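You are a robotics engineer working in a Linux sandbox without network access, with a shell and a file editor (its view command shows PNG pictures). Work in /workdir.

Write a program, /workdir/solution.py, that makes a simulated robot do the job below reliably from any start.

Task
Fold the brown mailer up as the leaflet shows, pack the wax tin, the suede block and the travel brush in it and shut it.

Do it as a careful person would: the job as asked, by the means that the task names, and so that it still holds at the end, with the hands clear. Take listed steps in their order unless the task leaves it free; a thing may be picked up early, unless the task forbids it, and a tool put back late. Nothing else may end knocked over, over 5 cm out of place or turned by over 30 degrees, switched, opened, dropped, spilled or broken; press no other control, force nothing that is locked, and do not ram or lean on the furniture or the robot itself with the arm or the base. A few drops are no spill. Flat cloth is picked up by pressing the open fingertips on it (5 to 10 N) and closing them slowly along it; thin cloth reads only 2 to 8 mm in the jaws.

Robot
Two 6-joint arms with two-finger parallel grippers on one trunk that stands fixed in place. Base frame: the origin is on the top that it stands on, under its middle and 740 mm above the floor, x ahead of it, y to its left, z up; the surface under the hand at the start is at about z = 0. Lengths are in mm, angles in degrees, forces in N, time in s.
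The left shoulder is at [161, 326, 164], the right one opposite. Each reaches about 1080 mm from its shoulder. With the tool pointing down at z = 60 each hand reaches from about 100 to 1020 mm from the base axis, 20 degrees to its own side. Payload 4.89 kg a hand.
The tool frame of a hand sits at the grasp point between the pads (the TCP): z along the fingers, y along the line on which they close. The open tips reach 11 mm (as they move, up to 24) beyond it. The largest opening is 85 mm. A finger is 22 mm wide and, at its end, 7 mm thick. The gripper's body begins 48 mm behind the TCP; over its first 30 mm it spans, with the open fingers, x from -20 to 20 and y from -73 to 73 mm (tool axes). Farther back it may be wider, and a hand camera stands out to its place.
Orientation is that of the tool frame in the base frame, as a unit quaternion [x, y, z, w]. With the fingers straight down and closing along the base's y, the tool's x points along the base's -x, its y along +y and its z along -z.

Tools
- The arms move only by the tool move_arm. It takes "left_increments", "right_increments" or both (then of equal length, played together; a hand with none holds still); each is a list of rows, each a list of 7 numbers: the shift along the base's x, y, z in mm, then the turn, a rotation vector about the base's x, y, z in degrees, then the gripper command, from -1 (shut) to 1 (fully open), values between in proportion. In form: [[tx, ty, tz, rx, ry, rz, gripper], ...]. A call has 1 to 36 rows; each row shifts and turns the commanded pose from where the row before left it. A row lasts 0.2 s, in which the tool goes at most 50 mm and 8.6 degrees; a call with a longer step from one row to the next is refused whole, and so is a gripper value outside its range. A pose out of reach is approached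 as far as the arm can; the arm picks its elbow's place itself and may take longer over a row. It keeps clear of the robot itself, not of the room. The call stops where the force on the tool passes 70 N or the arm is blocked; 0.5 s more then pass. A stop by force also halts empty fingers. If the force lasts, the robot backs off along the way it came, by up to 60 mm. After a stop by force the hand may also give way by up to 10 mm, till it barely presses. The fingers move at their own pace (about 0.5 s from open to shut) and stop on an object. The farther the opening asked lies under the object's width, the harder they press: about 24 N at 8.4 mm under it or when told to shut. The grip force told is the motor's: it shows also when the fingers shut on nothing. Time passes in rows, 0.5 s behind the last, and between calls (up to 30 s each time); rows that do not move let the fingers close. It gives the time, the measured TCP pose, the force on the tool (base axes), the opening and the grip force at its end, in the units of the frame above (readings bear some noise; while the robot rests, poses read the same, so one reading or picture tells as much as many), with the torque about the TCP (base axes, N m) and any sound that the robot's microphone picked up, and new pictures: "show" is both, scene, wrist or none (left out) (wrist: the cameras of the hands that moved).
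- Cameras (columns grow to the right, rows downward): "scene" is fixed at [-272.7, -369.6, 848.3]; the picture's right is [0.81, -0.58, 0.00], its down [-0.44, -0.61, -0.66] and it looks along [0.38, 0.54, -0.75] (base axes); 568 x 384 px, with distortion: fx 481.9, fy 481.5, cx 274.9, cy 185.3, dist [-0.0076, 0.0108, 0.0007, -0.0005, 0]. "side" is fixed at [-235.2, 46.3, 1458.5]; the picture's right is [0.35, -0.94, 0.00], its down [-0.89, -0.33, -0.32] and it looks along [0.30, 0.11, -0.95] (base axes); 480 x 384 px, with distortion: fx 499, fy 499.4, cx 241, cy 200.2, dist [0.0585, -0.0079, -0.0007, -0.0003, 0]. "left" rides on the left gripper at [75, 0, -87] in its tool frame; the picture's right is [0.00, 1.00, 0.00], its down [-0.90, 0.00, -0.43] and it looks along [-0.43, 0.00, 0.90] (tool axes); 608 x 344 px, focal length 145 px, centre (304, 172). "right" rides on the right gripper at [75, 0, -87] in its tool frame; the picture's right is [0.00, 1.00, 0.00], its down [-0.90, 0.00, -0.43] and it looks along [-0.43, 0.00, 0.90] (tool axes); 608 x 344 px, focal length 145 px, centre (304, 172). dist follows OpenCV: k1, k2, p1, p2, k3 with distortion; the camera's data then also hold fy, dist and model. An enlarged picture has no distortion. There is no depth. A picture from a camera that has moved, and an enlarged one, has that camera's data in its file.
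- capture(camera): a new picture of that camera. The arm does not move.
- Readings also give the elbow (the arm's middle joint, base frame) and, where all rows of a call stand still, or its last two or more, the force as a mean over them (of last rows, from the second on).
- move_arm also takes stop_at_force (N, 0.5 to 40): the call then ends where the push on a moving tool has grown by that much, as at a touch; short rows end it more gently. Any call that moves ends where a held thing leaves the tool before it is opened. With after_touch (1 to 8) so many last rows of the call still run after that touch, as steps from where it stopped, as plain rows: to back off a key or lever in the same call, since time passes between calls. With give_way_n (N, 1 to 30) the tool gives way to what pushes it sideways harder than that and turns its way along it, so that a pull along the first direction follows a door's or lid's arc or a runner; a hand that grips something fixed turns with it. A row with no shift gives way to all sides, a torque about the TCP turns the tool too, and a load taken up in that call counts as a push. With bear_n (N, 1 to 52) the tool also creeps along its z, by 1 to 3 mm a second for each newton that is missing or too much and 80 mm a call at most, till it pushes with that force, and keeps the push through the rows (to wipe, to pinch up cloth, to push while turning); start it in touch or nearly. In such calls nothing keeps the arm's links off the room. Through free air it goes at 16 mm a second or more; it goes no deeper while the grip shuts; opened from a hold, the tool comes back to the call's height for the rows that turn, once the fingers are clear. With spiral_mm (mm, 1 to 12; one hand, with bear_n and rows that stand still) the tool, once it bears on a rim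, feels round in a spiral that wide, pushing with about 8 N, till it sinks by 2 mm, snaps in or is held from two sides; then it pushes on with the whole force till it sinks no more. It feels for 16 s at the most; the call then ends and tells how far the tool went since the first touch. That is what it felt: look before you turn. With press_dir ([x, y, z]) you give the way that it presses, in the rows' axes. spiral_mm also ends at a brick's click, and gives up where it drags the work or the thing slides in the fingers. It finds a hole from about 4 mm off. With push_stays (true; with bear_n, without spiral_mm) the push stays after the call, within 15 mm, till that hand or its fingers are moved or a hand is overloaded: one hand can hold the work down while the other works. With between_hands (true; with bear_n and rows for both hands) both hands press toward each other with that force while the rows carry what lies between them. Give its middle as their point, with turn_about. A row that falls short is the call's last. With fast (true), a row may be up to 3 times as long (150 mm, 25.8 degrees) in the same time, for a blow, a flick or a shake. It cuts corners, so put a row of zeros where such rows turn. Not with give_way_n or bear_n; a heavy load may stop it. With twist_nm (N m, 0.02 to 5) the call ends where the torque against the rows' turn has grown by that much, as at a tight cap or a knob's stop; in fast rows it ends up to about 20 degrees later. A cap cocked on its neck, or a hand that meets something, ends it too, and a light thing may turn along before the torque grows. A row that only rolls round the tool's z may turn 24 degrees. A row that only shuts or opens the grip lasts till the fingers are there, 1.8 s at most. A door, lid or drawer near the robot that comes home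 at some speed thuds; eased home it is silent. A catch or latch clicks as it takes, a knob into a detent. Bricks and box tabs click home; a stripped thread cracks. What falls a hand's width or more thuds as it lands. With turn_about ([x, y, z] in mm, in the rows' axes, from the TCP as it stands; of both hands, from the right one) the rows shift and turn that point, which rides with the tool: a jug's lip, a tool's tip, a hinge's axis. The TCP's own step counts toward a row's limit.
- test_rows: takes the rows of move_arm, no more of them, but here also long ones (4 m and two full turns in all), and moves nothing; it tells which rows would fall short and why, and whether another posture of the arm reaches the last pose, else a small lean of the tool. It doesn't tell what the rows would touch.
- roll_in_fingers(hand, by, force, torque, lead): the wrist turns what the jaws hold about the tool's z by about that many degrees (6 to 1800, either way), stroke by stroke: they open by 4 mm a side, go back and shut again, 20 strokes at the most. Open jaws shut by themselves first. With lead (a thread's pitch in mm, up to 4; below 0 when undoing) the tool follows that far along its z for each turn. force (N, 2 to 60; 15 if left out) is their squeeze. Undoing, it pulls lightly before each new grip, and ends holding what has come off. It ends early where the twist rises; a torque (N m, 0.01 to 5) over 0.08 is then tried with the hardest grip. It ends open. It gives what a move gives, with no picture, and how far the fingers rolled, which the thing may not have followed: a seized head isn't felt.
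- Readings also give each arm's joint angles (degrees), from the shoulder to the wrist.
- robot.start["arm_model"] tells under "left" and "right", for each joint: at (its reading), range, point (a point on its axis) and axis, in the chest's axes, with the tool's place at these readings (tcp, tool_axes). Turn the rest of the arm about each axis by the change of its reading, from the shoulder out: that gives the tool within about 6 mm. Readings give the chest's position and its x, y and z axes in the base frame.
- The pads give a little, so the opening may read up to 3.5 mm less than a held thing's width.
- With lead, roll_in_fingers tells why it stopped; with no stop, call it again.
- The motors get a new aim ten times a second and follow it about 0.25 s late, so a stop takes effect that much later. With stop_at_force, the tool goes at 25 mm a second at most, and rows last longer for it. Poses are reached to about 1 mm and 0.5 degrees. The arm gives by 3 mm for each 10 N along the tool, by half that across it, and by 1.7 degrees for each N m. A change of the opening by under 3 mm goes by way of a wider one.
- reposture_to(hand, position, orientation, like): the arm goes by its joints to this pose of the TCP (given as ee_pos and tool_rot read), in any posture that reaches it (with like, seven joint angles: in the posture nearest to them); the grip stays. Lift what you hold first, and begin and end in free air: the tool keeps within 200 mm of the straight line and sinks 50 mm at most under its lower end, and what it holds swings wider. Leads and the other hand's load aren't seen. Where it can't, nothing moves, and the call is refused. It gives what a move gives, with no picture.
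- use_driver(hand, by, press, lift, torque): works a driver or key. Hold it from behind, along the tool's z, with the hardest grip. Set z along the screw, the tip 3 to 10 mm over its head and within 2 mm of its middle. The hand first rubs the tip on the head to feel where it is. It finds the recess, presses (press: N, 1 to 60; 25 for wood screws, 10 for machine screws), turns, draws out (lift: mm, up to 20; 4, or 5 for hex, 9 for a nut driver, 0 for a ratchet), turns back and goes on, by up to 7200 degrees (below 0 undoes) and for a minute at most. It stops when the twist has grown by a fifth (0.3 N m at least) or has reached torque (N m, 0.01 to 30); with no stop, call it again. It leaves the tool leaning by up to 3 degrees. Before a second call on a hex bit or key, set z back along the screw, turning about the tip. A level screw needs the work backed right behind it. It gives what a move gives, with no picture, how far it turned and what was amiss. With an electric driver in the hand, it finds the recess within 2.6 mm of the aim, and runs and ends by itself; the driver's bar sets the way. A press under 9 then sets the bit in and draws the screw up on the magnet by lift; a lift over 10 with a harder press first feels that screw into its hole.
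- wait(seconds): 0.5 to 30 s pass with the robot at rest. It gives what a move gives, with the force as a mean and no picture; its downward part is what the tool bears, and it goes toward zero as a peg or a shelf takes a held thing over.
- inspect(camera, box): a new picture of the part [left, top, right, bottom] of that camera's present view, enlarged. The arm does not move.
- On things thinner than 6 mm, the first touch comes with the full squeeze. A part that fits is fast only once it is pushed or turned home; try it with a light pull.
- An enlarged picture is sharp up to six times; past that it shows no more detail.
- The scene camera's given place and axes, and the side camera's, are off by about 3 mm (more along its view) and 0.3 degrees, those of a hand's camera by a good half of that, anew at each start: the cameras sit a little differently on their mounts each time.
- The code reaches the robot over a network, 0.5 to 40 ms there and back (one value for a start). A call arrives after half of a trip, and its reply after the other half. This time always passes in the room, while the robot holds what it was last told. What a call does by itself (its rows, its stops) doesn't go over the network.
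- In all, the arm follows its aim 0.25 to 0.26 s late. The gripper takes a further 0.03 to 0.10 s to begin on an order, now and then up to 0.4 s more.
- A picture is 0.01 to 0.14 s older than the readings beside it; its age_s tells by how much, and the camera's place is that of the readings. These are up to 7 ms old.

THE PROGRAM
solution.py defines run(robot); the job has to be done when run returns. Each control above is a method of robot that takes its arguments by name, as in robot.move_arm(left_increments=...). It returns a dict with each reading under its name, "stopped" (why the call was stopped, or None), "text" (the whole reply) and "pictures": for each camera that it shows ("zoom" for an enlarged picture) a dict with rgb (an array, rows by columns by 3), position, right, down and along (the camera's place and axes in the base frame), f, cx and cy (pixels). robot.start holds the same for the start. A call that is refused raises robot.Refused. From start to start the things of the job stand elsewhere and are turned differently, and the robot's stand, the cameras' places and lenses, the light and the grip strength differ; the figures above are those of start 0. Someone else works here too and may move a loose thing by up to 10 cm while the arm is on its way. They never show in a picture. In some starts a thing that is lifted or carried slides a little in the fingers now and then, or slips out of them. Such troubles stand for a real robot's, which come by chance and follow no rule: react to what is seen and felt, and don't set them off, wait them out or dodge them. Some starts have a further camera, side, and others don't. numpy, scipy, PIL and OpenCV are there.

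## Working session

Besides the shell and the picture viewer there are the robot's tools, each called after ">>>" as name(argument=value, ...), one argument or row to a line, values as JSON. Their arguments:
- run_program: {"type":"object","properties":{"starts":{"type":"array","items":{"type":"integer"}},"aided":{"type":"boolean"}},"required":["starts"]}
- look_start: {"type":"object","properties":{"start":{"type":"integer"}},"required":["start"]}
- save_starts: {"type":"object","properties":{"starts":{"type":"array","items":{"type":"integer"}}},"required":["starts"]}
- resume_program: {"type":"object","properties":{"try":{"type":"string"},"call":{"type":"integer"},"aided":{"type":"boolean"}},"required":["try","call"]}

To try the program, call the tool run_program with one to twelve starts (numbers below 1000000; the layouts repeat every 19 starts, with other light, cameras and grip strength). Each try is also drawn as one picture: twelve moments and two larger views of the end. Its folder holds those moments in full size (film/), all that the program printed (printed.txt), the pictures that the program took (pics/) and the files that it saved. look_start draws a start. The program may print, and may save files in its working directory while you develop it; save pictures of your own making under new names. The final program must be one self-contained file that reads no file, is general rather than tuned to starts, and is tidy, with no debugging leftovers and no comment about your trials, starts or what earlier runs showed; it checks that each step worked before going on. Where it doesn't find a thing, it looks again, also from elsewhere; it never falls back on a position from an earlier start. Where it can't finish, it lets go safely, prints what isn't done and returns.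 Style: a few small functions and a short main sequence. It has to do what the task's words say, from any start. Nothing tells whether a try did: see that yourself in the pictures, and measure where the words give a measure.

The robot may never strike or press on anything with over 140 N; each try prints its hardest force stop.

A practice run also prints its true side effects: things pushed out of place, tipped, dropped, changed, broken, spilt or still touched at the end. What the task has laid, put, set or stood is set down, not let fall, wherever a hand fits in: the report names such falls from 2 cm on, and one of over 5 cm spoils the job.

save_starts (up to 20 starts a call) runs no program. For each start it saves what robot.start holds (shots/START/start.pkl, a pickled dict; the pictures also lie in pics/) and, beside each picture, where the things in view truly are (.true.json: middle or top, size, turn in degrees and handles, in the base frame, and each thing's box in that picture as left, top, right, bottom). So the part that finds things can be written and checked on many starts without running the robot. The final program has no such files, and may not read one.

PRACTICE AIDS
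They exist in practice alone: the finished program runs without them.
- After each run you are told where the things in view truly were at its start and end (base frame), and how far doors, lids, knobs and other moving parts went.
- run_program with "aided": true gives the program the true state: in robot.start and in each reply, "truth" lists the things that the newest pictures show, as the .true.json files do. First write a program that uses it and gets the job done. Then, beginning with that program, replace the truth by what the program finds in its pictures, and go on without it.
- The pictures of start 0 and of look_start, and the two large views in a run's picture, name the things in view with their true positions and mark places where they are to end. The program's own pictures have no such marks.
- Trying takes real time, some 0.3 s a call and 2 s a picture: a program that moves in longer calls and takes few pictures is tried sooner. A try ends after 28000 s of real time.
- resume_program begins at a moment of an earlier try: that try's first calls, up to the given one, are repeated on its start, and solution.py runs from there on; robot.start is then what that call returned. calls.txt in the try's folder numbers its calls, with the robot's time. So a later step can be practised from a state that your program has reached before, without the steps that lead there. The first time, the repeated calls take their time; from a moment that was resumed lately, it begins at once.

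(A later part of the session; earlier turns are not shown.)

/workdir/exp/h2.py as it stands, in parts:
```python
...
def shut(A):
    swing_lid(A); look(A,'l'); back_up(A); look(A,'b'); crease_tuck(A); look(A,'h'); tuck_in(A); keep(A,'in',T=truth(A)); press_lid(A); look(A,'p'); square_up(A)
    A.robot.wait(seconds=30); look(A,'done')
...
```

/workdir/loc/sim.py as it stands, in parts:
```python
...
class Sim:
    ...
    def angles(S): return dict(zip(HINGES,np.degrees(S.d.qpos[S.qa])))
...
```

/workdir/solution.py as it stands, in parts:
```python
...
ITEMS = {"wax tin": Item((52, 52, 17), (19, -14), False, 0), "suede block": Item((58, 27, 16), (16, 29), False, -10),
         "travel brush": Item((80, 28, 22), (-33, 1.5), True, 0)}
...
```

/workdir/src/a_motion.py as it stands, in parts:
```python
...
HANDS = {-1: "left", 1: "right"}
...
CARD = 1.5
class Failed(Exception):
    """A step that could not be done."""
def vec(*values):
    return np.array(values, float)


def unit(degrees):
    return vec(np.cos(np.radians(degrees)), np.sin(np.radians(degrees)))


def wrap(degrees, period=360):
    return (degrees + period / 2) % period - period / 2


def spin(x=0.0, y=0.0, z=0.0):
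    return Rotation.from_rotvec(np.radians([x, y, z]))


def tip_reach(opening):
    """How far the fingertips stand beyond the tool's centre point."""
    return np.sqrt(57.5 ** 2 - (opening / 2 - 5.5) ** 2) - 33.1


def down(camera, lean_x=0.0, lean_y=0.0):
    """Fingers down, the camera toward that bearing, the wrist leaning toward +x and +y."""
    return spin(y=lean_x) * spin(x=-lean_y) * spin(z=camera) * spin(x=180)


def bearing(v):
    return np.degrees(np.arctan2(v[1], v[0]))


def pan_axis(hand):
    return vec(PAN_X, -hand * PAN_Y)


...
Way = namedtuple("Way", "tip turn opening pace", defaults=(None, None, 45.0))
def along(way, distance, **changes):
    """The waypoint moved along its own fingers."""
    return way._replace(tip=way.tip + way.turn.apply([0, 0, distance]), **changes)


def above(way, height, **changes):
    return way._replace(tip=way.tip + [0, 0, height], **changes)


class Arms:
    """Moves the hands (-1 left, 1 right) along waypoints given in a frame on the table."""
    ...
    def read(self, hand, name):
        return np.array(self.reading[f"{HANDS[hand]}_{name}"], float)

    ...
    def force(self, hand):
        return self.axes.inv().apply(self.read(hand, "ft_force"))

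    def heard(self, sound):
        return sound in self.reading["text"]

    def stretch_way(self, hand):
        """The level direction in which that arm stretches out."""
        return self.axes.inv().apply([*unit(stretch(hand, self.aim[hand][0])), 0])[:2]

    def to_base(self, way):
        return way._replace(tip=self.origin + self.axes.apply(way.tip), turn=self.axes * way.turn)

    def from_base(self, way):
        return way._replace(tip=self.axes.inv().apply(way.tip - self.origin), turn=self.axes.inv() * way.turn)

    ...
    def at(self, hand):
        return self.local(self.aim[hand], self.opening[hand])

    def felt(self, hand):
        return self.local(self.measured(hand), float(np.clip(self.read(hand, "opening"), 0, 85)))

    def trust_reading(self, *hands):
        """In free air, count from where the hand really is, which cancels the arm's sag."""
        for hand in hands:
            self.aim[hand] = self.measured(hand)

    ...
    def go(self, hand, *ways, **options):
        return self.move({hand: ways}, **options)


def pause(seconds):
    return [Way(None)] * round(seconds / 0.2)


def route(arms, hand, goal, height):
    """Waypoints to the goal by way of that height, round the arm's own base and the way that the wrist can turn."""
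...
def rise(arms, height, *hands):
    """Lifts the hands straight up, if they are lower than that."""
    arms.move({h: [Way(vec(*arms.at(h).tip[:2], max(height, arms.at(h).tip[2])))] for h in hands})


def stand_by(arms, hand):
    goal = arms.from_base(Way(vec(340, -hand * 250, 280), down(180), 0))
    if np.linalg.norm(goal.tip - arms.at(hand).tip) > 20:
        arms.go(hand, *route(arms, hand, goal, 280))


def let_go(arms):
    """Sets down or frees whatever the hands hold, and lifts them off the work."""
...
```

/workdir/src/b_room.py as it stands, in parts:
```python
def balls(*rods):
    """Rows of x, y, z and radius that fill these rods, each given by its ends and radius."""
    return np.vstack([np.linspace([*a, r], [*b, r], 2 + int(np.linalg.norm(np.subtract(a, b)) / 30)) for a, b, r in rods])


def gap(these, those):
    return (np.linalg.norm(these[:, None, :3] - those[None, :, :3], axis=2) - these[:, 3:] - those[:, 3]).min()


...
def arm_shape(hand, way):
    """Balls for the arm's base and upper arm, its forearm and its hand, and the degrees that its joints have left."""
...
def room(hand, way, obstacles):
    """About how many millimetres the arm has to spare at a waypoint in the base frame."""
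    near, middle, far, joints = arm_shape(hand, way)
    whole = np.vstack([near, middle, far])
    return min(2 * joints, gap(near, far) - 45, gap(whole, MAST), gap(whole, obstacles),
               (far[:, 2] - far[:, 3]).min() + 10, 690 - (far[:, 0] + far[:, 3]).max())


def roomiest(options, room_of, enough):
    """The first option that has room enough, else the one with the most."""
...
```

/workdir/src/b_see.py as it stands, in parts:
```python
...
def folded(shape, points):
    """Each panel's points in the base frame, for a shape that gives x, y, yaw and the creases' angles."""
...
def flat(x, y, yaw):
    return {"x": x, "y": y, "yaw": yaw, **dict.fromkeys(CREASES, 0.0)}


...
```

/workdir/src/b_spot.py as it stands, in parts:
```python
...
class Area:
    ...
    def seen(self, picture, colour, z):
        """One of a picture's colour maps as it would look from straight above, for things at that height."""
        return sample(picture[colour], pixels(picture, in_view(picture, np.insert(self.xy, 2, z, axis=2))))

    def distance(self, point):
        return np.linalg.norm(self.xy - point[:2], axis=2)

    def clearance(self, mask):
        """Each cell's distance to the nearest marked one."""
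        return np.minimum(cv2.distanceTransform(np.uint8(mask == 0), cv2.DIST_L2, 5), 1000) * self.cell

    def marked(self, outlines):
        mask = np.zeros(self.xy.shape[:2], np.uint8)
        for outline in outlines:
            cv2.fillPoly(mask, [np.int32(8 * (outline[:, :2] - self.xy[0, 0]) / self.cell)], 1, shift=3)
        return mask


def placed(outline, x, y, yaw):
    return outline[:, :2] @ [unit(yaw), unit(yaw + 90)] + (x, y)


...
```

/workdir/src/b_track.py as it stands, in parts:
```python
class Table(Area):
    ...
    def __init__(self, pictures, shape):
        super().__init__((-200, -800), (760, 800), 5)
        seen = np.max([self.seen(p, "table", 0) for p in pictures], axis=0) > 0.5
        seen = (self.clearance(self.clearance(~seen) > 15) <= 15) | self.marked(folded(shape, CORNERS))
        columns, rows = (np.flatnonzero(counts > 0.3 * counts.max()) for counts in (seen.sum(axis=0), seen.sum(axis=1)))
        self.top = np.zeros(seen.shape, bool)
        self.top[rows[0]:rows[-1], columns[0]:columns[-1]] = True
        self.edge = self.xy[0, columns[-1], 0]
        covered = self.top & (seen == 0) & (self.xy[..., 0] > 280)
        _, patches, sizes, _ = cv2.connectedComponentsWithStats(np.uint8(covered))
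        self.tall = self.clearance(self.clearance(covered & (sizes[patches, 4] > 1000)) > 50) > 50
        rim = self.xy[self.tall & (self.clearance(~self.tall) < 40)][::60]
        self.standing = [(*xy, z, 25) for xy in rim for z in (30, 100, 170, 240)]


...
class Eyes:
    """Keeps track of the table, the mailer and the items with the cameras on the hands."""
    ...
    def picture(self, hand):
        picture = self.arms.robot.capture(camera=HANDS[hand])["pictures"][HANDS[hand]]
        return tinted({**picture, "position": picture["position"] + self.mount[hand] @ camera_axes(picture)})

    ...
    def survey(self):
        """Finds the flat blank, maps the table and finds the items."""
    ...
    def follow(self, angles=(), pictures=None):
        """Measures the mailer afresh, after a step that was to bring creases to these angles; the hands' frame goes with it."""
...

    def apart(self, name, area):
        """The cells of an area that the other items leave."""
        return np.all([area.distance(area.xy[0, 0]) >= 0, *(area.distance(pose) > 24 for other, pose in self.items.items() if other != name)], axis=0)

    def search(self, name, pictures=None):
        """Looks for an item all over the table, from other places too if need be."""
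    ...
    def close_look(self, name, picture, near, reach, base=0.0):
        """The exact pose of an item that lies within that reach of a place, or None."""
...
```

View /workdir/v.png

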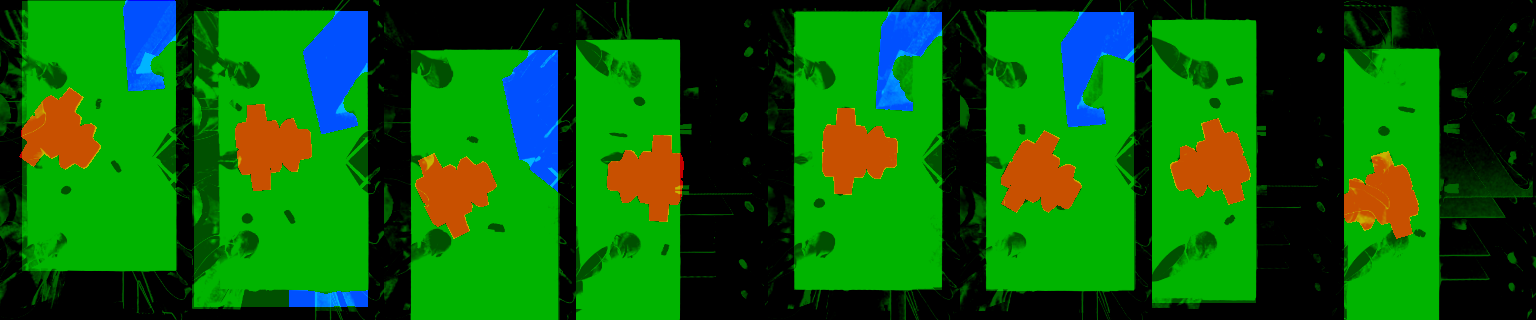

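```bash
cd /workdir; python3 - <<'E'
def sub(f,a,b):
    s=open(f).read(); assert a in s,(f,a); open(f,'w').write(s.replace(a,b))
f='src/b_track.py'
sub(f,'''        self.edge = self.xy[0, columns[-1], 0]
''','''        self.edge = self.xy[0, columns[-1], 0]
        self.bare = self.top & (self.clearance(self.clearance(seen) > 35) > 55)
''')
sub(f,"return np.all([area.distance(area.xy[0, 0]) >= 0, *(area.distance(pose) > 24 for other, pose in self.items.items() if other != name)], axis=0)",
"return np.all([area.distance(pose) > distance for other, pose in self.items.items() if other != name], axis=0)")
sub(f,'''def apart(self, name, area):
        """The cells of an area that the other items leave."""''','''def apart(self, name, area, distance=24):
        """The cells of an area that lie so far from the other items."""''')
E
cat > src/c_fold.py <<'E'


HINGE_X, HINGE_Y, WALL, LID, RIM_X = 83.3, 48.7, 61.7, 94.9, 83.5
FINGER = 11.0

# A flap that is lifted off the table: its crease's name, a point on that crease, the way to its edge and how far that is.
Flap = namedtuple("Flap", "crease hinge out length")
TUCK_FLAP = Flap("tuck", vec(30, HINGE_Y + WALL + LID), vec(0, 1), 56.2)
FRONT_FLAP = Flap("front", vec(-30, -HINGE_Y), vec(0, -1), 61.3)


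def outward(hand):
    return 90 - 90 * hand


def lowest(turn):
    """How far a corner of the shut fingertips lies under their middle."""
    return -min(turn.apply([[x, y, 0] for x in (-FINGER, FINGER) for y in (-7, 7)])[:, 2])


def press(arms, hand, xy, turn, newtons=32.0):
    """Pins the card under the shut fingertips."""
    level = CARD + lowest(turn)
    arms.go(hand, Way(vec(*xy, level + 4), turn, 0))
    arms.trust_reading(hand)
    arms.go(hand, Way(vec(*xy, level - 1), turn, pace=2.5), Way(vec(*xy, level - newtons / 3), pace=5))
    bear(arms, hand, newtons)


def bear(arms, hand, newtons):
    """Brings a pressing hand to that force."""
    for _ in range(3):
        missing = newtons - arms.force(hand)[2]
        if abs(missing) < 5:
            return
        arms.go(hand, above(arms.at(hand), -missing / 3, pace=4))


def swing(flap, radius, angles, back, up, pace):
    """Fingertip waypoints round a crease that lies on the table."""
    return [Way(vec(*(flap.hinge + flap.out * (radius * unit(a)[0] + back)), up + radius * unit(a)[1]), pace=pace) for a in angles]


def beside(flap, height, turn=None, pace=45):
    return Way(vec(*(flap.hinge + flap.out * (flap.length + FINGER + 5)), height), turn, 0, pace)


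def catch_edge(arms, hand, flap, turn, deeper):
    """Pushes the fingers' side against a flat flap's edge, and swings it up."""
    level, hold, out = lowest(turn), arms.force(-hand)[2], vec(*flap.out, 0)
    # Friction digs the tips in when they slide away from the shoulder, and lifts them the other way.
    away, across = vec(*arms.stretch_way(hand), 0), vec(out[1], -out[0], 0)
    low = level - 1.2 - 2 * out @ away - deeper
    start = beside(flap, low).tip + across * np.sign(across @ away) * np.clip(4 - 12 * out @ away, 0, 10)
    arms.go(hand, Way(vec(*start[:2], level + 4), turn, pace=25))
    arms.trust_reading(hand)
    arms.go(hand, Way(start, turn, pace=2))
    arms.go(hand, Way(beside(flap, low).tip - (9 + deeper) * out, pace=3))
    edge = (arms.felt(hand).tip[:2] - flap.hinge) @ flap.out - flap.length
    bear(arms, -hand, hold)
    arms.go(hand, *swing(flap, flap.length - 4, (0, 3, 7, 12), edge, low + 0.6, 4), *pause(0.4),
            *swing(flap, flap.length - 3.5, range(18, 61, 7), edge, level - 0.8, 8))


def lift_flap(arms, eyes, hand, flap, turn):
    """While the other hand pins the card, creases a flap until its edge stays off the table."""
    depths = [0, 0.6, 0, 1.2, 1.8]
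    arms.go(hand, beside(flap, 0.75 * flap.length, turn))
    while eyes.follow({flap.crease: max(24, eyes.shape[flap.crease])})[flap.crease] < 12:
        if not depths:
            raise Failed(f"the {flap.crease} flap would not lift")
        catch_edge(arms, hand, flap, turn, depths.pop(0))
        arms.go(hand, beside(flap, 0.75 * flap.length, turn))


def get_under(flap):
    """Waypoints that take the fingertips under a creased flap and begin to raise it."""
    return [beside(flap, 3, pace=25), *swing(flap, flap.length, range(18, 44, 5), FINGER - 2.5, 3 - flap.length * unit(18)[1], 8)]


def pinch(flap, angle, **rest):
    """The grip on a flap that stands at that angle."""
    tip = vec(*(flap.hinge + flap.out * 28 * unit(angle)[0]), CARD / 2 + 28 * unit(angle)[1])
    return Way(tip, spin(z=bearing(flap.out) - 90) * down(0, 0, 90 - angle), **rest)


def grab_flap(arms, eyes, flap):
    """The left hand pins the blank while the right one bends a flap up and pinches it."""
    grip, obstacles = pinch(flap, 58, opening=34), eyes.obstacles()
    catches = [beside(flap, 60, down(bearing(flap.out) - swivel)) for swivel in (0, 12)]
    catch = roomiest(catches, lambda way: room(1, arms.to_base(way), obstacles), 15)
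    obstacles = np.vstack([obstacles, *arm_shape(1, arms.to_base(above(catch, -57)))[:3], *arm_shape(1, arms.to_base(grip))[:3]])
    leans = sorted(((x, y) for x in range(-24, 25, 12) for y in range(-24, 25, 12)), key=np.linalg.norm)
    pins = (Way(vec(*(flap.hinge - 70 * flap.out + (aside, 0)), 3), down(camera, *lean), 0)
            for lean in leans for aside in (-10, 25) for camera in range(0, 360, 45))
    pin = roomiest(pins, lambda way: room(-1, arms.to_base(way), obstacles), 30)
    stand_by(arms, -1)
    arms.go(1, *route(arms, 1, catch, 220))
    arms.go(-1, *route(arms, -1, above(pin, 57), 220))
    planned = eyes.pose()
    eyes.follow()
    if np.abs(wrap(eyes.pose() - planned)).max() > 15:
        raise Failed("the blank has been moved")
    press(arms, -1, pin.tip[:2], pin.turn)
    lift_flap(arms, eyes, 1, flap, catch.turn)
    on_flap = lambda out, z, pace=45: Way(vec(*(flap.hinge + out * flap.out), z), pace=pace)
    arms.go(1, *get_under(flap), on_flap(6, 25, 10), on_flap(flap.length, 35, 25), on_flap(flap.length + 8, 70), along(grip, -42))
    arms.trust_reading(1)
    arms.go(1, grip._replace(pace=15), Way(None, opening=0), *pause(0.4))
    if not 1 < arms.read(1, "opening") < 5:
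        raise Failed(f"the {flap.crease} flap is not in the jaws")
    arms.go(-1, above(pin, 40))
    stand_by(arms, -1)


def chain(wall, lid, hand_angle, slack):
    """The pinch on the tuck flap that gives the back wall and the lid's crease these angles."""
    y, z = vec(HINGE_Y, 0) + WALL * unit(wall) + (LID + slack) * unit(wall + lid)
    return above(pinch(TUCK_FLAP._replace(hinge=vec(TUCK_FLAP.hinge[0], y)), hand_angle, pace=22), z)


def fold_back_wall(arms, eyes):
    """Leads the pinched tuck flap so that the back wall is creased well past square and the lid stays leaning back."""
    def ways(*corners):
        return [chain(*angles) for a, b in zip(corners, corners[1:]) for angles in np.linspace(a, b, 5)[1:]]

    turn = down(-90, -17, -15)
    arms.go(-1, *route(arms, -1, Way(vec(0, -24, 50), turn, 0), 200))
    eyes.follow()
    press(arms, -1, (0, -24), turn, 38)
    arms.go(1, *ways((0, 0, 58, 0), (25, 0, 65, 4), (60, 0, 85, 5), (100, 0, 115, 5.5)), *pause(0.4))
    arms.go(1, *ways((100, 0, 115, 5), (60, 0, 78, 3), (20, 0, 56, 2)), *pause(0.4))
    arms.go(1, *ways((20, 0, 56, 2), (55, -50, 58, 0), (110, -70, 75, 0), (153, -80, 90, 0)), *pause(0.4))
    arms.go(1, *pause(7), *ways((153, -80, 90, 0), (90, -40, 90, 0)))
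    arms.go(1, Way(None, opening=40), along(arms.at(1), -45, opening=40))
    arms.go(-1, Way(vec(0, -24, 20)))


def fold_front_wall(arms, eyes):
    flap, pushed = (FRONT_FLAP._replace(hinge=vec(x, -HINGE_Y)) for x in (54, 66))
    press(arms, -1, (-30, 28), down(-90, -18, -3), 38)
    arms.go(1, Way(vec(120, 0, 190), None, 0), Way(vec(60, -110, 90), down(-90)))
    lift_flap(arms, eyes, 1, flap, down(-90))
    arms.go(1, *get_under(flap), *swing(pushed, 45, (*range(45, 151, 15), 155), FINGER, CARD, 12), *pause(7),
            *swing(pushed, 45, (120, 90, 70), 16, 5, 25), Way(vec(66, -95, 90)))
    arms.go(-1, Way(vec(-45, 15, 85)))


def hold_floor(arms, hand):
    """Pins the floor on that hand's side, from above the walls, unless it does so already."""
    if arms.force(hand)[2] < 15 or np.linalg.norm(arms.at(hand).tip[:2] - (42 * hand, 0)) > 12:
        turn = down(outward(hand), 14 * hand)
        rise(arms, 85, *HANDS)
        arms.go(hand, Way(vec(60 * hand, 0, 85), turn, 0))
        press(arms, hand, (42 * hand, 0), turn, 25)


def fold_ear(arms, eyes, hand, end):
    """Sweeps a front (-1) or back (1) ear nearly flat onto its wall, so that it springs back to square."""
    def way(out, into, z, lean_out, lean_y, swivel=0, pace=14):
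        turn = down(-90 + hand * swivel, hand * lean_out, lean_y)
        return Way(vec(hand * (HINGE_X + out), end * (HINGE_Y - into), z), turn, 0, pace)

    if end > 0:
        start = [way(66, 10, 85, 6, 0, 90, 45), way(66, -34, 14, 14, 8, 90, 30), way(33, -33, 12, 32, 10, 90, 25)]
        sweep = [way(30, 14, 12, 26, 10, 90), way(16, 29, 33, 16, 0, 45)]
    else:
        start = [way(66, -10, 85, 0, -6, 0, 45), way(64, -36, 12, 0, -6, 0, 30), way(32, -34, 10, 0, -10, 0, 25)]
        sweep = [way(29, 11, 10, 9, -11, 20), way(15, 29, 33, 12, 4)]
    sweep += [way(-8, 32, 33, 10, 2 - 8 * end), way(-19, 26, 27, 5, -16 * end)]
    hold_floor(arms, -hand)
    arms.go(hand, *start)
    arms.trust_reading(hand)
    arms.go(hand, *sweep, way(-26, 21, 12, 4, -16 * end, 0, 8), way(-27, 16, 12, 4, -16 * end, 0, 4), *pause(2.4),
            *sweep[:1:-1], way(16, 30, 33, 12, 4), way(30, 36, 85, 8, 0, 0, 45))


def right_walls(arms, eyes):
    """Nudges both long walls upright again, or their ears would stand too high for the side walls."""
    front = lambda y, z, pace=45: Way(vec(58, y, z), down(-90), 0, pace)
    back = lambda y, z, pace=45: Way(vec(30, y, z), down(0, 8, 8), 0, pace)
    hold_floor(arms, -1)
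    arms.go(1, front(-20, 85), front(-88, 85), front(-88, 42), front(-58, 42, 10), *pause(1), front(-80, 42), front(-80, 90))
    arms.go(1, Way(vec(110, -30, 140)), Way(vec(120, 100, 200), down(0, 8, 8)), back(215, 200), back(215, 105), back(165, 112, 20),
            back(105, 145, 15), *pause(2.4), back(190, 125, 25), back(195, 215), Way(vec(130, 100, 215)), Way(vec(150, 22, 130)))


def side_angles(hand):
    return {f"{HANDS[hand]} {part}": angle for part, angle in (("wall", 90), ("rim", 85), ("inner", 94))}


def lift_side(arms, eyes, hand):
    """Creases the inner wall up off the table, while the other hand pins the outer one."""
    turn, over = down(outward(hand), 0, 12), down(outward(-hand), -14 * hand, -4)
    rise(arms, 85, *HANDS)
    arms.move({hand: [Way(vec(230 * hand, 22, 85), turn, 0)], -hand: [*pause(0.6), Way(vec(122 * hand, -8, 85), over, 0)]})
    press(arms, -hand, (122 * hand, -8), over)
    lift_flap(arms, eyes, hand, Flap(f"{HANDS[hand]} inner", vec(150 * hand, 22), vec(hand, 0), 63.3), turn)


def push_till_click(arms, hand, way, depths):
    for depth in depths:
        arms.go(hand, above(way, -depth, pace=3))
        if arms.heard("click") or arms.force(hand)[2] > 54:
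            break
    return arms.heard("click")


def roll_side(arms, hand):
    """Raises a side wall, rolls its inner wall over and down, and presses it with the palm. Tells whether the tabs clicked."""
    def fork(x, z, lean, opening, y, tilt=12, pace=15):
        middle = vec(x, z) + opening / 2 * unit(-lean)
        return Way(vec(hand * middle[0], y, middle[1]), down(-90, hand * lean, tilt), opening, pace)

    path = ((212, 8, 12, 0, 28), (175, 38, 18, 0, 20), (135, 66, 26, 0, 10), (100, 84, 34, 50, 0, 14), (72, 84, 40, 50, 0, 14),
            (50, 76, 40, 50, 0, 14), (46, 63, 25, 46, 0), (53, 38, 10, 35, 10, 0), (60, 30, 2, 30, 22, -22), (81, 24, 0, 4.5, 29, -39))
    arms.go(hand, fork(232, 85, 12, 0, 28, pace=45))
    hold_floor(arms, -hand)
    arms.go(hand, fork(232, 45, 12, 0, 28, pace=45), fork(228, 6, 12, 0, 28, pace=25))
    arms.go(hand, *(fork(*p) for p in path))
    astride = fork(81, 11, 0, 4.5, 29, -39, 5)
    arms.go(hand, astride)
    clicked = arms.heard("click") or push_till_click(arms, hand, astride, (5, 8, 10.5, 13, 15.5, 18))
    arms.go(hand, fork(81, 18, 0, 4.5, 29, -39), fork(74, 27, 0, 20, 29, -36), fork(74, 85, 0, 20, 0, 0, 45), Way(vec(130 * hand, 0, 130)))
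    return clicked


def press_tabs(arms, hand):
    """Presses on the inner wall's top edge with the shut fingertips."""
    rise(arms, 85, -hand)
    arms.go(-hand, Way(vec(-150 * hand, 0, 130)))
    for y in (0, -20, 20):
        touch = Way(vec(hand * (RIM_X - 3), y, WALL + 2), down(-90, -10 * hand), 0)
        arms.go(hand, above(touch, 25), above(touch, 6, pace=10))
        clicked = push_till_click(arms, hand, touch, np.arange(3, 22, 3))
        arms.go(hand, above(touch, 25, pace=10))
        if clicked:
            return
    raise Failed("a side wall's tabs did not click home")


def fold_side(arms, eyes, hand):
    wall, _, inner = side_angles(hand)
    if eyes.shape[wall] < 15 and eyes.shape[inner] < 15:
        lift_side(arms, eyes, hand)
    if not roll_side(arms, hand) and eyes.follow(side_angles(hand))[wall] > 80:
        press_tabs(arms, hand)
E
cat > src/d_pack.py <<'E'


Grasp = namedtuple("Grasp", "hand way width lean")


def grasp_way(pose, width, lean):
    """The hand as it holds a thing that lies on the table, its jaws closing along the pose's yaw."""
    return Way(vec(*pose[:2], 1.5 + FINGER * abs(unit(lean)[1])), spin(z=pose[2]) * down(-90, 0, lean), width - 10)


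def grasps(item, pose, leans, crosswise):
    hand, round_one = (1 if pose[1] < 0 else -1), item.size[0] == item.size[1]
    return [Grasp(hand, grasp_way(pose + (0, 0, twist), item.size[across], lean), item.size[across], lean)
            for lean in leans for across in crosswise for twist in range(90 * across, 360, 30 if round_one else 180)]


def opened(way, opening):
    """The same pose of the hand with its jaws opened, which draws the fingertips back."""
    return along(way, tip_reach(opening) - tip_reach(way.opening), opening=opening)


def grasp_room(grasp, obstacles):
    jaws, fingers = grasp.way.turn.apply([[0, grasp.width / 2 + 16, 0], [0, 0, 40]])
    tips = balls(*((grasp.way.tip + side * jaws, grasp.way.tip + side * jaws - fingers, 8) for side in (-1, 1)))
    return min(room(grasp.hand, grasp.way, obstacles), gap(tips, obstacles) + 15)


def holds(arms, grasp):
    return abs(arms.read(grasp.hand, "opening") - grasp.width + 1.5) < 5


def relocate(eyes, name, picture, near):
    """Notes where an item lies now: in this picture if it is close by, else anywhere on the table."""
    pose = eyes.close_look(name, picture, near, 130)
    if pose is None:
        eyes.search(name)
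    else:
        eyes.items[name] = pose


def pick(arms, eyes, name, grasp):
    """Looks at an item from just above, and lifts it if it lies about where it was seen. Tells whether it is in the jaws."""
    hand, expected, wide = grasp.hand, eyes.items[name], min(85, grasp.width + 26)
    stand_by(arms, -hand)
    arms.go(hand, *route(arms, hand, arms.from_base(above(opened(grasp.way, 85), 50)), 190))
    relocate(eyes, name, eyes.picture(hand), expected)
    shift, turn = eyes.items[name][:2] - expected[:2], wrap(eyes.items[name][2] - expected[2], 180)
    if np.linalg.norm(shift) > 15 or abs(turn) > 15 or arms.at(hand).tip[2] > 100:
        return False
    way = arms.from_base(grasp.way._replace(tip=grasp.way.tip + (*shift, 0), turn=spin(z=turn) * grasp.way.turn))
    arms.go(hand, above(opened(way, wide), 28))
    arms.trust_reading(hand)
    arms.go(hand, opened(way, wide)._replace(pace=10), *pause(0.4), Way(None, opening=way.opening), *pause(0.6), above(way, 50, pace=20))
    return holds(arms, grasp)


def set_down(arms, eyes, name, grasp, goal, middle):
    """Carries the held item over a place, sees how it sits in the jaws, lowers it until it touches and lets go."""
    hand, ground = grasp.hand, goal.tip[2] - grasp.way.tip[2]
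    arms.go(hand, *route(arms, hand, above(goal, 80), 190))
    held = holds(arms, grasp) and eyes.close_look(name, eyes.picture(hand), arms.to_base(arms.felt(hand)).tip, 25, ground + 80)
    if held is False:
        return eyes.search(name)
    if held is not None:
        off = arms.from_base(Way(vec(*held[:2], 0), spin())).tip - arms.felt(hand).tip
        goal = goal._replace(tip=goal.tip - off * (1, 1, 0))
    arms.trust_reading(hand)
    arms.go(hand, above(goal, 78), above(goal, 22, pace=20))
    arms.go(hand, above(goal, -7, pace=4), stop_at_force=4)
    arms.go(hand, Way(None, opening=grasp.width + 7), *pause(0.4), above(opened(goal, grasp.width + 7), 75, pace=25))
    relocate(eyes, name, eyes.picture(hand), middle)


def handle(arms, eyes, name, plan):
    """Moves an item for as long as plan(eyes, name) gives a grasp and a place for it."""
    for _ in range(10):
        move = plan(eyes, name)
        if move is None:
            return
        try:
            if pick(arms, eyes, name, move[0]):
                set_down(arms, eyes, name, move[0], arms.from_base(move[1]), move[1].tip)
        except Failed:
            let_go(arms)
    raise Failed(f"the {name} could not be moved")


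def setting_aside(eyes, name, taken):
    """A grasp of an item and a free place for it, outside the taken part of the table and best where the hand can stand upright."""
    item, table, obstacles = ITEMS[name], eyes.table, eyes.obstacles(name)
    picks = {}
    for grasp in grasps(item, eyes.items[name], (0, -20, 20, -32, 32, -42, 42), {item.across, True}):
        picks[grasp.lean] = max(picks.get(grasp.lean, (-1e9,)), (min(grasp_room(grasp, obstacles), 30), grasp), key=lambda pair: pair[0])
    hand, enough = grasp.hand, min(15, max(pair[0] for pair in picks.values()))
    free = (table.clearance(taken) > item.size[0] / 2 + 8) & (table.clearance(~table.bare) > 42) & eyes.apart(name, table, 100)
    spots = [xy for xy in table.xy[::4, ::4][free[::4, ::4]] if xy[0] > 100 and hand * xy[1] < 0]
    spots.sort(key=lambda xy: np.linalg.norm(xy - (240, 0)) + 4 * max(0, 305 - np.linalg.norm(xy - pan_axis(hand))))
    moves = [(grasp, grasp_way((*xy, twist), grasp.width, lean)) for xy in spots[:60]
             for lean, (space, grasp) in picks.items() if space >= enough for twist in range(0, 360, 45)]
    if not moves:
        raise Failed(f"there is no free place for the {name}")
    return roomiest(moves, lambda move: grasp_room(move[0]._replace(way=move[1]), obstacles), 20)


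def footprint(table, shapes, margin):
    """The part of the table that the mailer covers in these shapes, with room for the hands round it."""
    hulls = [cv2.convexHull(np.float32(np.vstack(folded(shape, CORNERS))[:, :2]))[:, 0] for shape in shapes]
    return table.clearance(table.marked(hulls)) <= margin


def clear_away(arms, eyes, taken):
    """Sets aside the items that lie on a part of the table."""
    def plan(eyes, name):
        if (taken & (eyes.table.distance(eyes.items[name]) < ITEMS[name].size[0] / 2 - 5)).any():
            return setting_aside(eyes, name, taken)

    for name in ITEMS:
        handle(arms, eyes, name, plan)


def in_box(eyes, name):
    return (np.abs(spin(z=-eyes.pose()[2]).apply(eyes.items[name] - eyes.pose())[:2]) < (75, 42)).all()


def packing(eyes, name):
    """The next move toward the box: straight in, or first to a place where the hand can take the item upright."""
    item, obstacles, (x, y, yaw) = ITEMS[name], eyes.obstacles(name), eyes.pose()
    if in_box(eyes, name):
        return None
    grasp = roomiest(grasps(item, eyes.items[name], [item.lean], [item.across]), lambda g: grasp_room(g, obstacles), 40)
    if grasp_room(grasp, obstacles) < 10:
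        return setting_aside(eyes, name, footprint(eyes.table, [eyes.shape], 30))
    return grasp, above(grasp_way((*placed(np.array([item.place]), x, y, yaw)[0], yaw), grasp.width, item.lean), CARD)


def pack(arms, eyes):
    rise(arms, 130, *HANDS)
    for name in ITEMS:
        handle(arms, eyes, name, packing)
    for hand in (1, -1) if arms.at(1).tip[2] < arms.at(-1).tip[2] else (-1, 1):
        arms.go(hand, *route(arms, hand, Way(vec(140 * hand, -20, 160), down(-90), 0), 200))
    eyes.follow()
E
cat > src/e_close.py <<'E'


def grip_side(arms, hand):
    """Takes the double side wall between the jaws, which also squares the box to the hand."""
    turn = down(-90, 0, -15)
    arms.go(hand, Way(vec(hand * 130, -30, 130), down(-90), 36), Way(vec(hand * RIM_X, -30, 100), turn))
    arms.trust_reading(hand)
    arms.go(hand, Way(vec(hand * RIM_X, -14, 40), turn, pace=20), Way(None, opening=0), *pause(0.4))


def fold_wing(arms, eyes, hand):
    """Pushes a lid wing forward from behind, sweeps it over, and pinches it flat on the lid."""
    def way(x, y, z, opening, swivel, pace=14, lean=36, tilt=14):
        turn = spin(x=-tilt) * spin(z=hand * swivel) * down(outward(hand), hand * lean)
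        return Way(vec(hand * x, y, z) + turn.apply([0, -hand * opening / 2, 0]), turn, opening, pace)

    arms.go(hand, way(165, 30, 150, 0, 0, 45, 20, 0))
    grip_side(arms, -hand)
    arms.go(hand, way(165, 50, 135, 0, 0, 45, 20, 0), way(165, 128, 100, 0, 0, 45, 25, 0), way(118, 126, 96, 0, 0, 30, 36, 5), *pause(0.4))
    arms.go(hand, way(118, 90, 104, 10, 0), way(114, 44, 112, 50, 20), *pause(0.4), way(90, 36, 114, 70, 35), *pause(0.4),
            way(56, 42, 112, 60, 35), *pause(0.4))
    arms.go(hand, way(54, 54, 110, 30, 15, 6, 42), way(56, 60, 108, 2, 0, 4, 42), *pause(1))
    arms.go(hand, way(56, 42, 112, 60, 20, 8), way(95, 36, 125, 70, 20), way(150, 30, 160, 50, 0, 40, 20, 0))
    arms.go(-hand, Way(None, opening=30), along(arms.at(-hand), -60, opening=30))


def lid_point(rise, tuck, distance):
    """Side view of a point past the tuck's crease, with the lid open by rise."""
    return vec(HINGE_Y + 4, WALL + 1) + LID * unit(180 - rise) + distance * unit(180 - rise + tuck)


def swing_lid(arms, eyes):
    """The left hand pushes the lid over the box; the right one holds the side wall until the wing comes."""
    def way(rise, pace=16):
        return Way(vec(0, *lid_point(rise, 46, 22) + 9 * unit(120 - rise)), down(-90), 0, pace)

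    grip_side(arms, 1)
    arms.go(-1, Way(vec(-60, 60, 235), down(-90), 0), Way(vec(0, 150, 215)), way(146, 30), *pause(0.4), *(way(rise) for rise in (130, 115, 100, 88)))
    arms.go(1, Way(None, opening=30), Way(vec(RIM_X, -40, 85)), Way(vec(170, -20, 110)))
    arms.go(-1, *(way(rise) for rise in (75, 60, 45, 30, 14)), *pause(1.4), way(30), way(50), way(65), Way(vec(-60, -60, 215)))


def back_up(arms):
    """Stands the right fingers behind the top of the back wall."""
    turn = down(0, 16, 38)
    arms.go(1, Way(vec(arms.at(1).tip[0], 100, 110), turn, 0), Way(vec(0, 100, 75)), Way(vec(0, 75, 48)))
    arms.trust_reading(1)
    arms.go(1, Way(vec(-4, HINGE_Y + 9, 48), turn, pace=5))


def finger_edge(y, z, lean, pace=10, higher=39):
    """The waypoint that brings the back of the shut fingers to y and z, so far above their tips: by default at their step."""
    turn = down(-90, 0, lean)
    return Way(vec(0, y, z) + turn.apply([FINGER, 0, higher]), turn, 0, pace)


def crease_tuck(arms, eyes):
    """Catches the tuck flap's edge in the step above the fingertips, and bends it well past square."""
    if arms.at(1).tip[2] > 60:
        back_up(arms)
        eyes.follow()
    arms.go(-1, finger_edge(-100, 225, 5, 45), finger_edge(-100, 168, 5, 30), *pause(0.4), finger_edge(-56, 168, 5), finger_edge(-53, 150, 5),
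            *pause(0.4), finger_edge(-46, 118, 5), finger_edge(-31, 106, 0), *pause(3.4))
    arms.go(-1, finger_edge(-60, 112, 0), finger_edge(-95, 125, 0, 16), finger_edge(-95, 215, 0, 45))


def tuck_in(arms):
    """Drags the tuck flap back by its face and down behind the front wall, through the thumb notch."""
    face = lambda rise, tuck, lean, pace=10: finger_edge(*lid_point(rise, tuck, 33), lean, pace, 0)
    arms.go(-1, finger_edge(-95, 215, 0, 45), face(80, 58, -8, 30))
    arms.trust_reading(-1)
    arms.go(-1, face(60, 64, -8), face(50, 72, -8), face(46, 84, -8), *pause(0.4), face(46, 100, -8), face(44, 114, -2), *pause(0.4),
            face(34, 114, 4), face(25, 108, 8), finger_edge(-33, 103, 12, 6), finger_edge(-35, 102, 18, 3))


def shut_lid(arms, eyes):
    """The left hand leads the tuck flap in; the right one takes the lid over from it and presses it home."""
    top = lambda y, z, pace: Way(vec(25, y, z), down(0, 16, 38), 0, pace)
    if arms.at(1).tip[2] > 60:
        back_up(arms)
    tuck_in(arms)
    arms.go(1, Way(arms.at(1).tip + [0, 5, 0], pace=2), top(64, 85, 15), top(12, 104, 20), top(10, 90, 6), top(10, 84, 3))
    arms.go(-1, finger_edge(-50, 106, 18, 6), finger_edge(-85, 125, 0, 20))
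    arms.go(1, top(4, 76, 4), top(-10, 68, 4), *pause(8), top(-10, 76, 2), top(20, 110, 30))


def square_up(arms, eyes):
    """Nudges the front wall upright against the shut lid."""
    front = lambda y, z, pace: Way(vec(-12, y, z), down(-90), 0, pace)
    back_up(arms)
    arms.go(-1, front(-85, 85, 45), front(-85, 44, 25), front(-60, 44, 5), *pause(4), front(-80, 44, 10), front(-80, 150, 45))
    arms.go(1, Way(vec(0, 80, 60), pace=10), Way(vec(60, 100, 150)))
E
cat > src/f_main.py <<'E'


def work_spot(table):
    """Where both arms reach all round the blank, as far as the table's edge and what stands on it allow."""
    spots = [vec(min(240, table.edge - 42) - 8 * k, -10 - 6 * k, -90) for k in range(8)]
    return roomiest(spots, lambda spot: table.clearance(table.tall)[table.marked(folded({**flat(*spot), "tuck": 58}, CORNERS)) > 0].min(), 5)


def between(*poses):
    """Poses on the way through these."""
    return [a + part * vec(*(b - a)[:2], wrap(b[2] - a[2])) for a, b in zip(poses, poses[1:]) for part in np.linspace(0, 1, 7)]


def drags(eyes):
    """The flaps by which the blank is dragged to the work spot, each with the poses on the way; a raised front wall goes round the mast."""
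    here, work = eyes.pose(), work_spot(eyes.table)
    if -170 < here[2] < -10:
        return [(TUCK_FLAP, between(here, vec(work[0], 70, here[2]) if eyes.shape["front"] > 10 else here, work))]
    turned = vec(min(eyes.table.edge - 143, 180), 100, -150)
    return [(FRONT_FLAP, between(here, vec(205, -55, 135), turned)), (TUCK_FLAP, between(turned, vec(work[0], 70, -150), work))]


def drag(arms, eyes, flap, poses):
    """Drags the blank along by a flap; tells whether it arrived."""
    angle = 58 if flap is TUCK_FLAP else 90
    grip = pinch(flap, angle)
    eyes.shape[flap.crease] = angle
    arms.go(1, grip._replace(pace=6), *(arms.from_base(Way(vec(*placed(grip.tip[None], *p)[0], grip.tip[2]), spin(z=p[2]) * grip.turn, pace=20)) for p in poses))
    eyes.shape.update(zip(("x", "y", "yaw"), poses[-1]))
    eyes.follow()
    return np.abs(wrap(eyes.pose() - poses[-1])).max() < 10 and arms.read(1, "opening") > 1


def fetch_blank(arms, eyes):
    """Clears the way and drags the blank to the work spot, where the right hand keeps hold of the tuck flap."""
    for _ in range(6):
        ways = drags(eyes)
        clear_away(arms, eyes, footprint(eyes.table, [flat(*pose) for _, poses in ways for pose in poses], 35))
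        flap, poses = ways[0]
        try:
            grab_flap(arms, eyes, flap)
            if drag(arms, eyes, flap, between(eyes.pose(), poses[1]) + poses[2:]) and flap is TUCK_FLAP:
                return
        except Failed:
            pass
        let_go(arms)
        eyes.follow({flap.crease: 48})
    raise Failed("the blank could not be brought to the work spot")


def fold(arms, eyes, angles, tolerance, step, *where, tries=3):
    """Repeats a step until the first of the creases is seen within the tolerance of its angle."""
    crease = next(iter(angles))
    for _ in range(tries):
        try:
            step(arms, eyes, *where)
        except Failed:
            let_go(arms)
        if abs(eyes.follow(angles)[crease] - angles[crease]) < tolerance:
            return
    raise Failed(f"the {crease} crease stands at {eyes.seen[crease]:.0f} instead of {angles[crease]} degrees")


def fold_tray(arms, eyes):
    fold(arms, eyes, {"back": 81, "lid": -40, "tuck": 42, "left back ear": -13, "right back ear": -13}, 18, fold_back_wall, tries=1)
    fold(arms, eyes, {"front": 88, "left front ear": -15, "right front ear": -15}, 15, fold_front_wall)
    for hand, end, wall, leaning in ((1, -1, "front", 78), (1, 1, "back", 70), (-1, 1, "back", 68), (-1, -1, "front", 77)):
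        fold(arms, eyes, {f"{HANDS[hand]} {wall} ear": 90, wall: leaning}, 30, fold_ear, hand, end)
    fold(arms, eyes, {"back": 82, "front": 89, "lid": -38, "tuck": 44}, 8, right_walls)
    for hand in (1, -1):
        fold(arms, eyes, side_angles(hand), 10, fold_side, hand)


def close_box(arms, eyes):
    for hand in (1, -1):
        fold(arms, eyes, {f"{HANDS[hand]} wing": 92, "lid": -9, "back": 85, "tuck": 38}, 25, fold_wing, hand)
    fold(arms, eyes, {"lid": 37, "tuck": 45, "back": 88}, 14, swing_lid)
    fold(arms, eyes, {"tuck": 59}, 9, crease_tuck)
    fold(arms, eyes, {"lid": 90, "tuck": 90, "back": 90}, 8, shut_lid, tries=4)
    fold(arms, eyes, {"lid": 90}, 8, square_up, tries=1)


def run(robot):
    arms = Arms(robot)
    eyes = Eyes(arms)
    try:
        eyes.survey()
        fetch_blank(arms, eyes)
        fold_tray(arms, eyes)
        pack(arms, eyes)
        close_box(arms, eyes)
        print("The mailer is folded, packed and shut.")
    except (Failed, robot.Refused) as trouble:
        print("Not finished:", trouble)
        let_go(arms)
E
```

```text
(no output)
```

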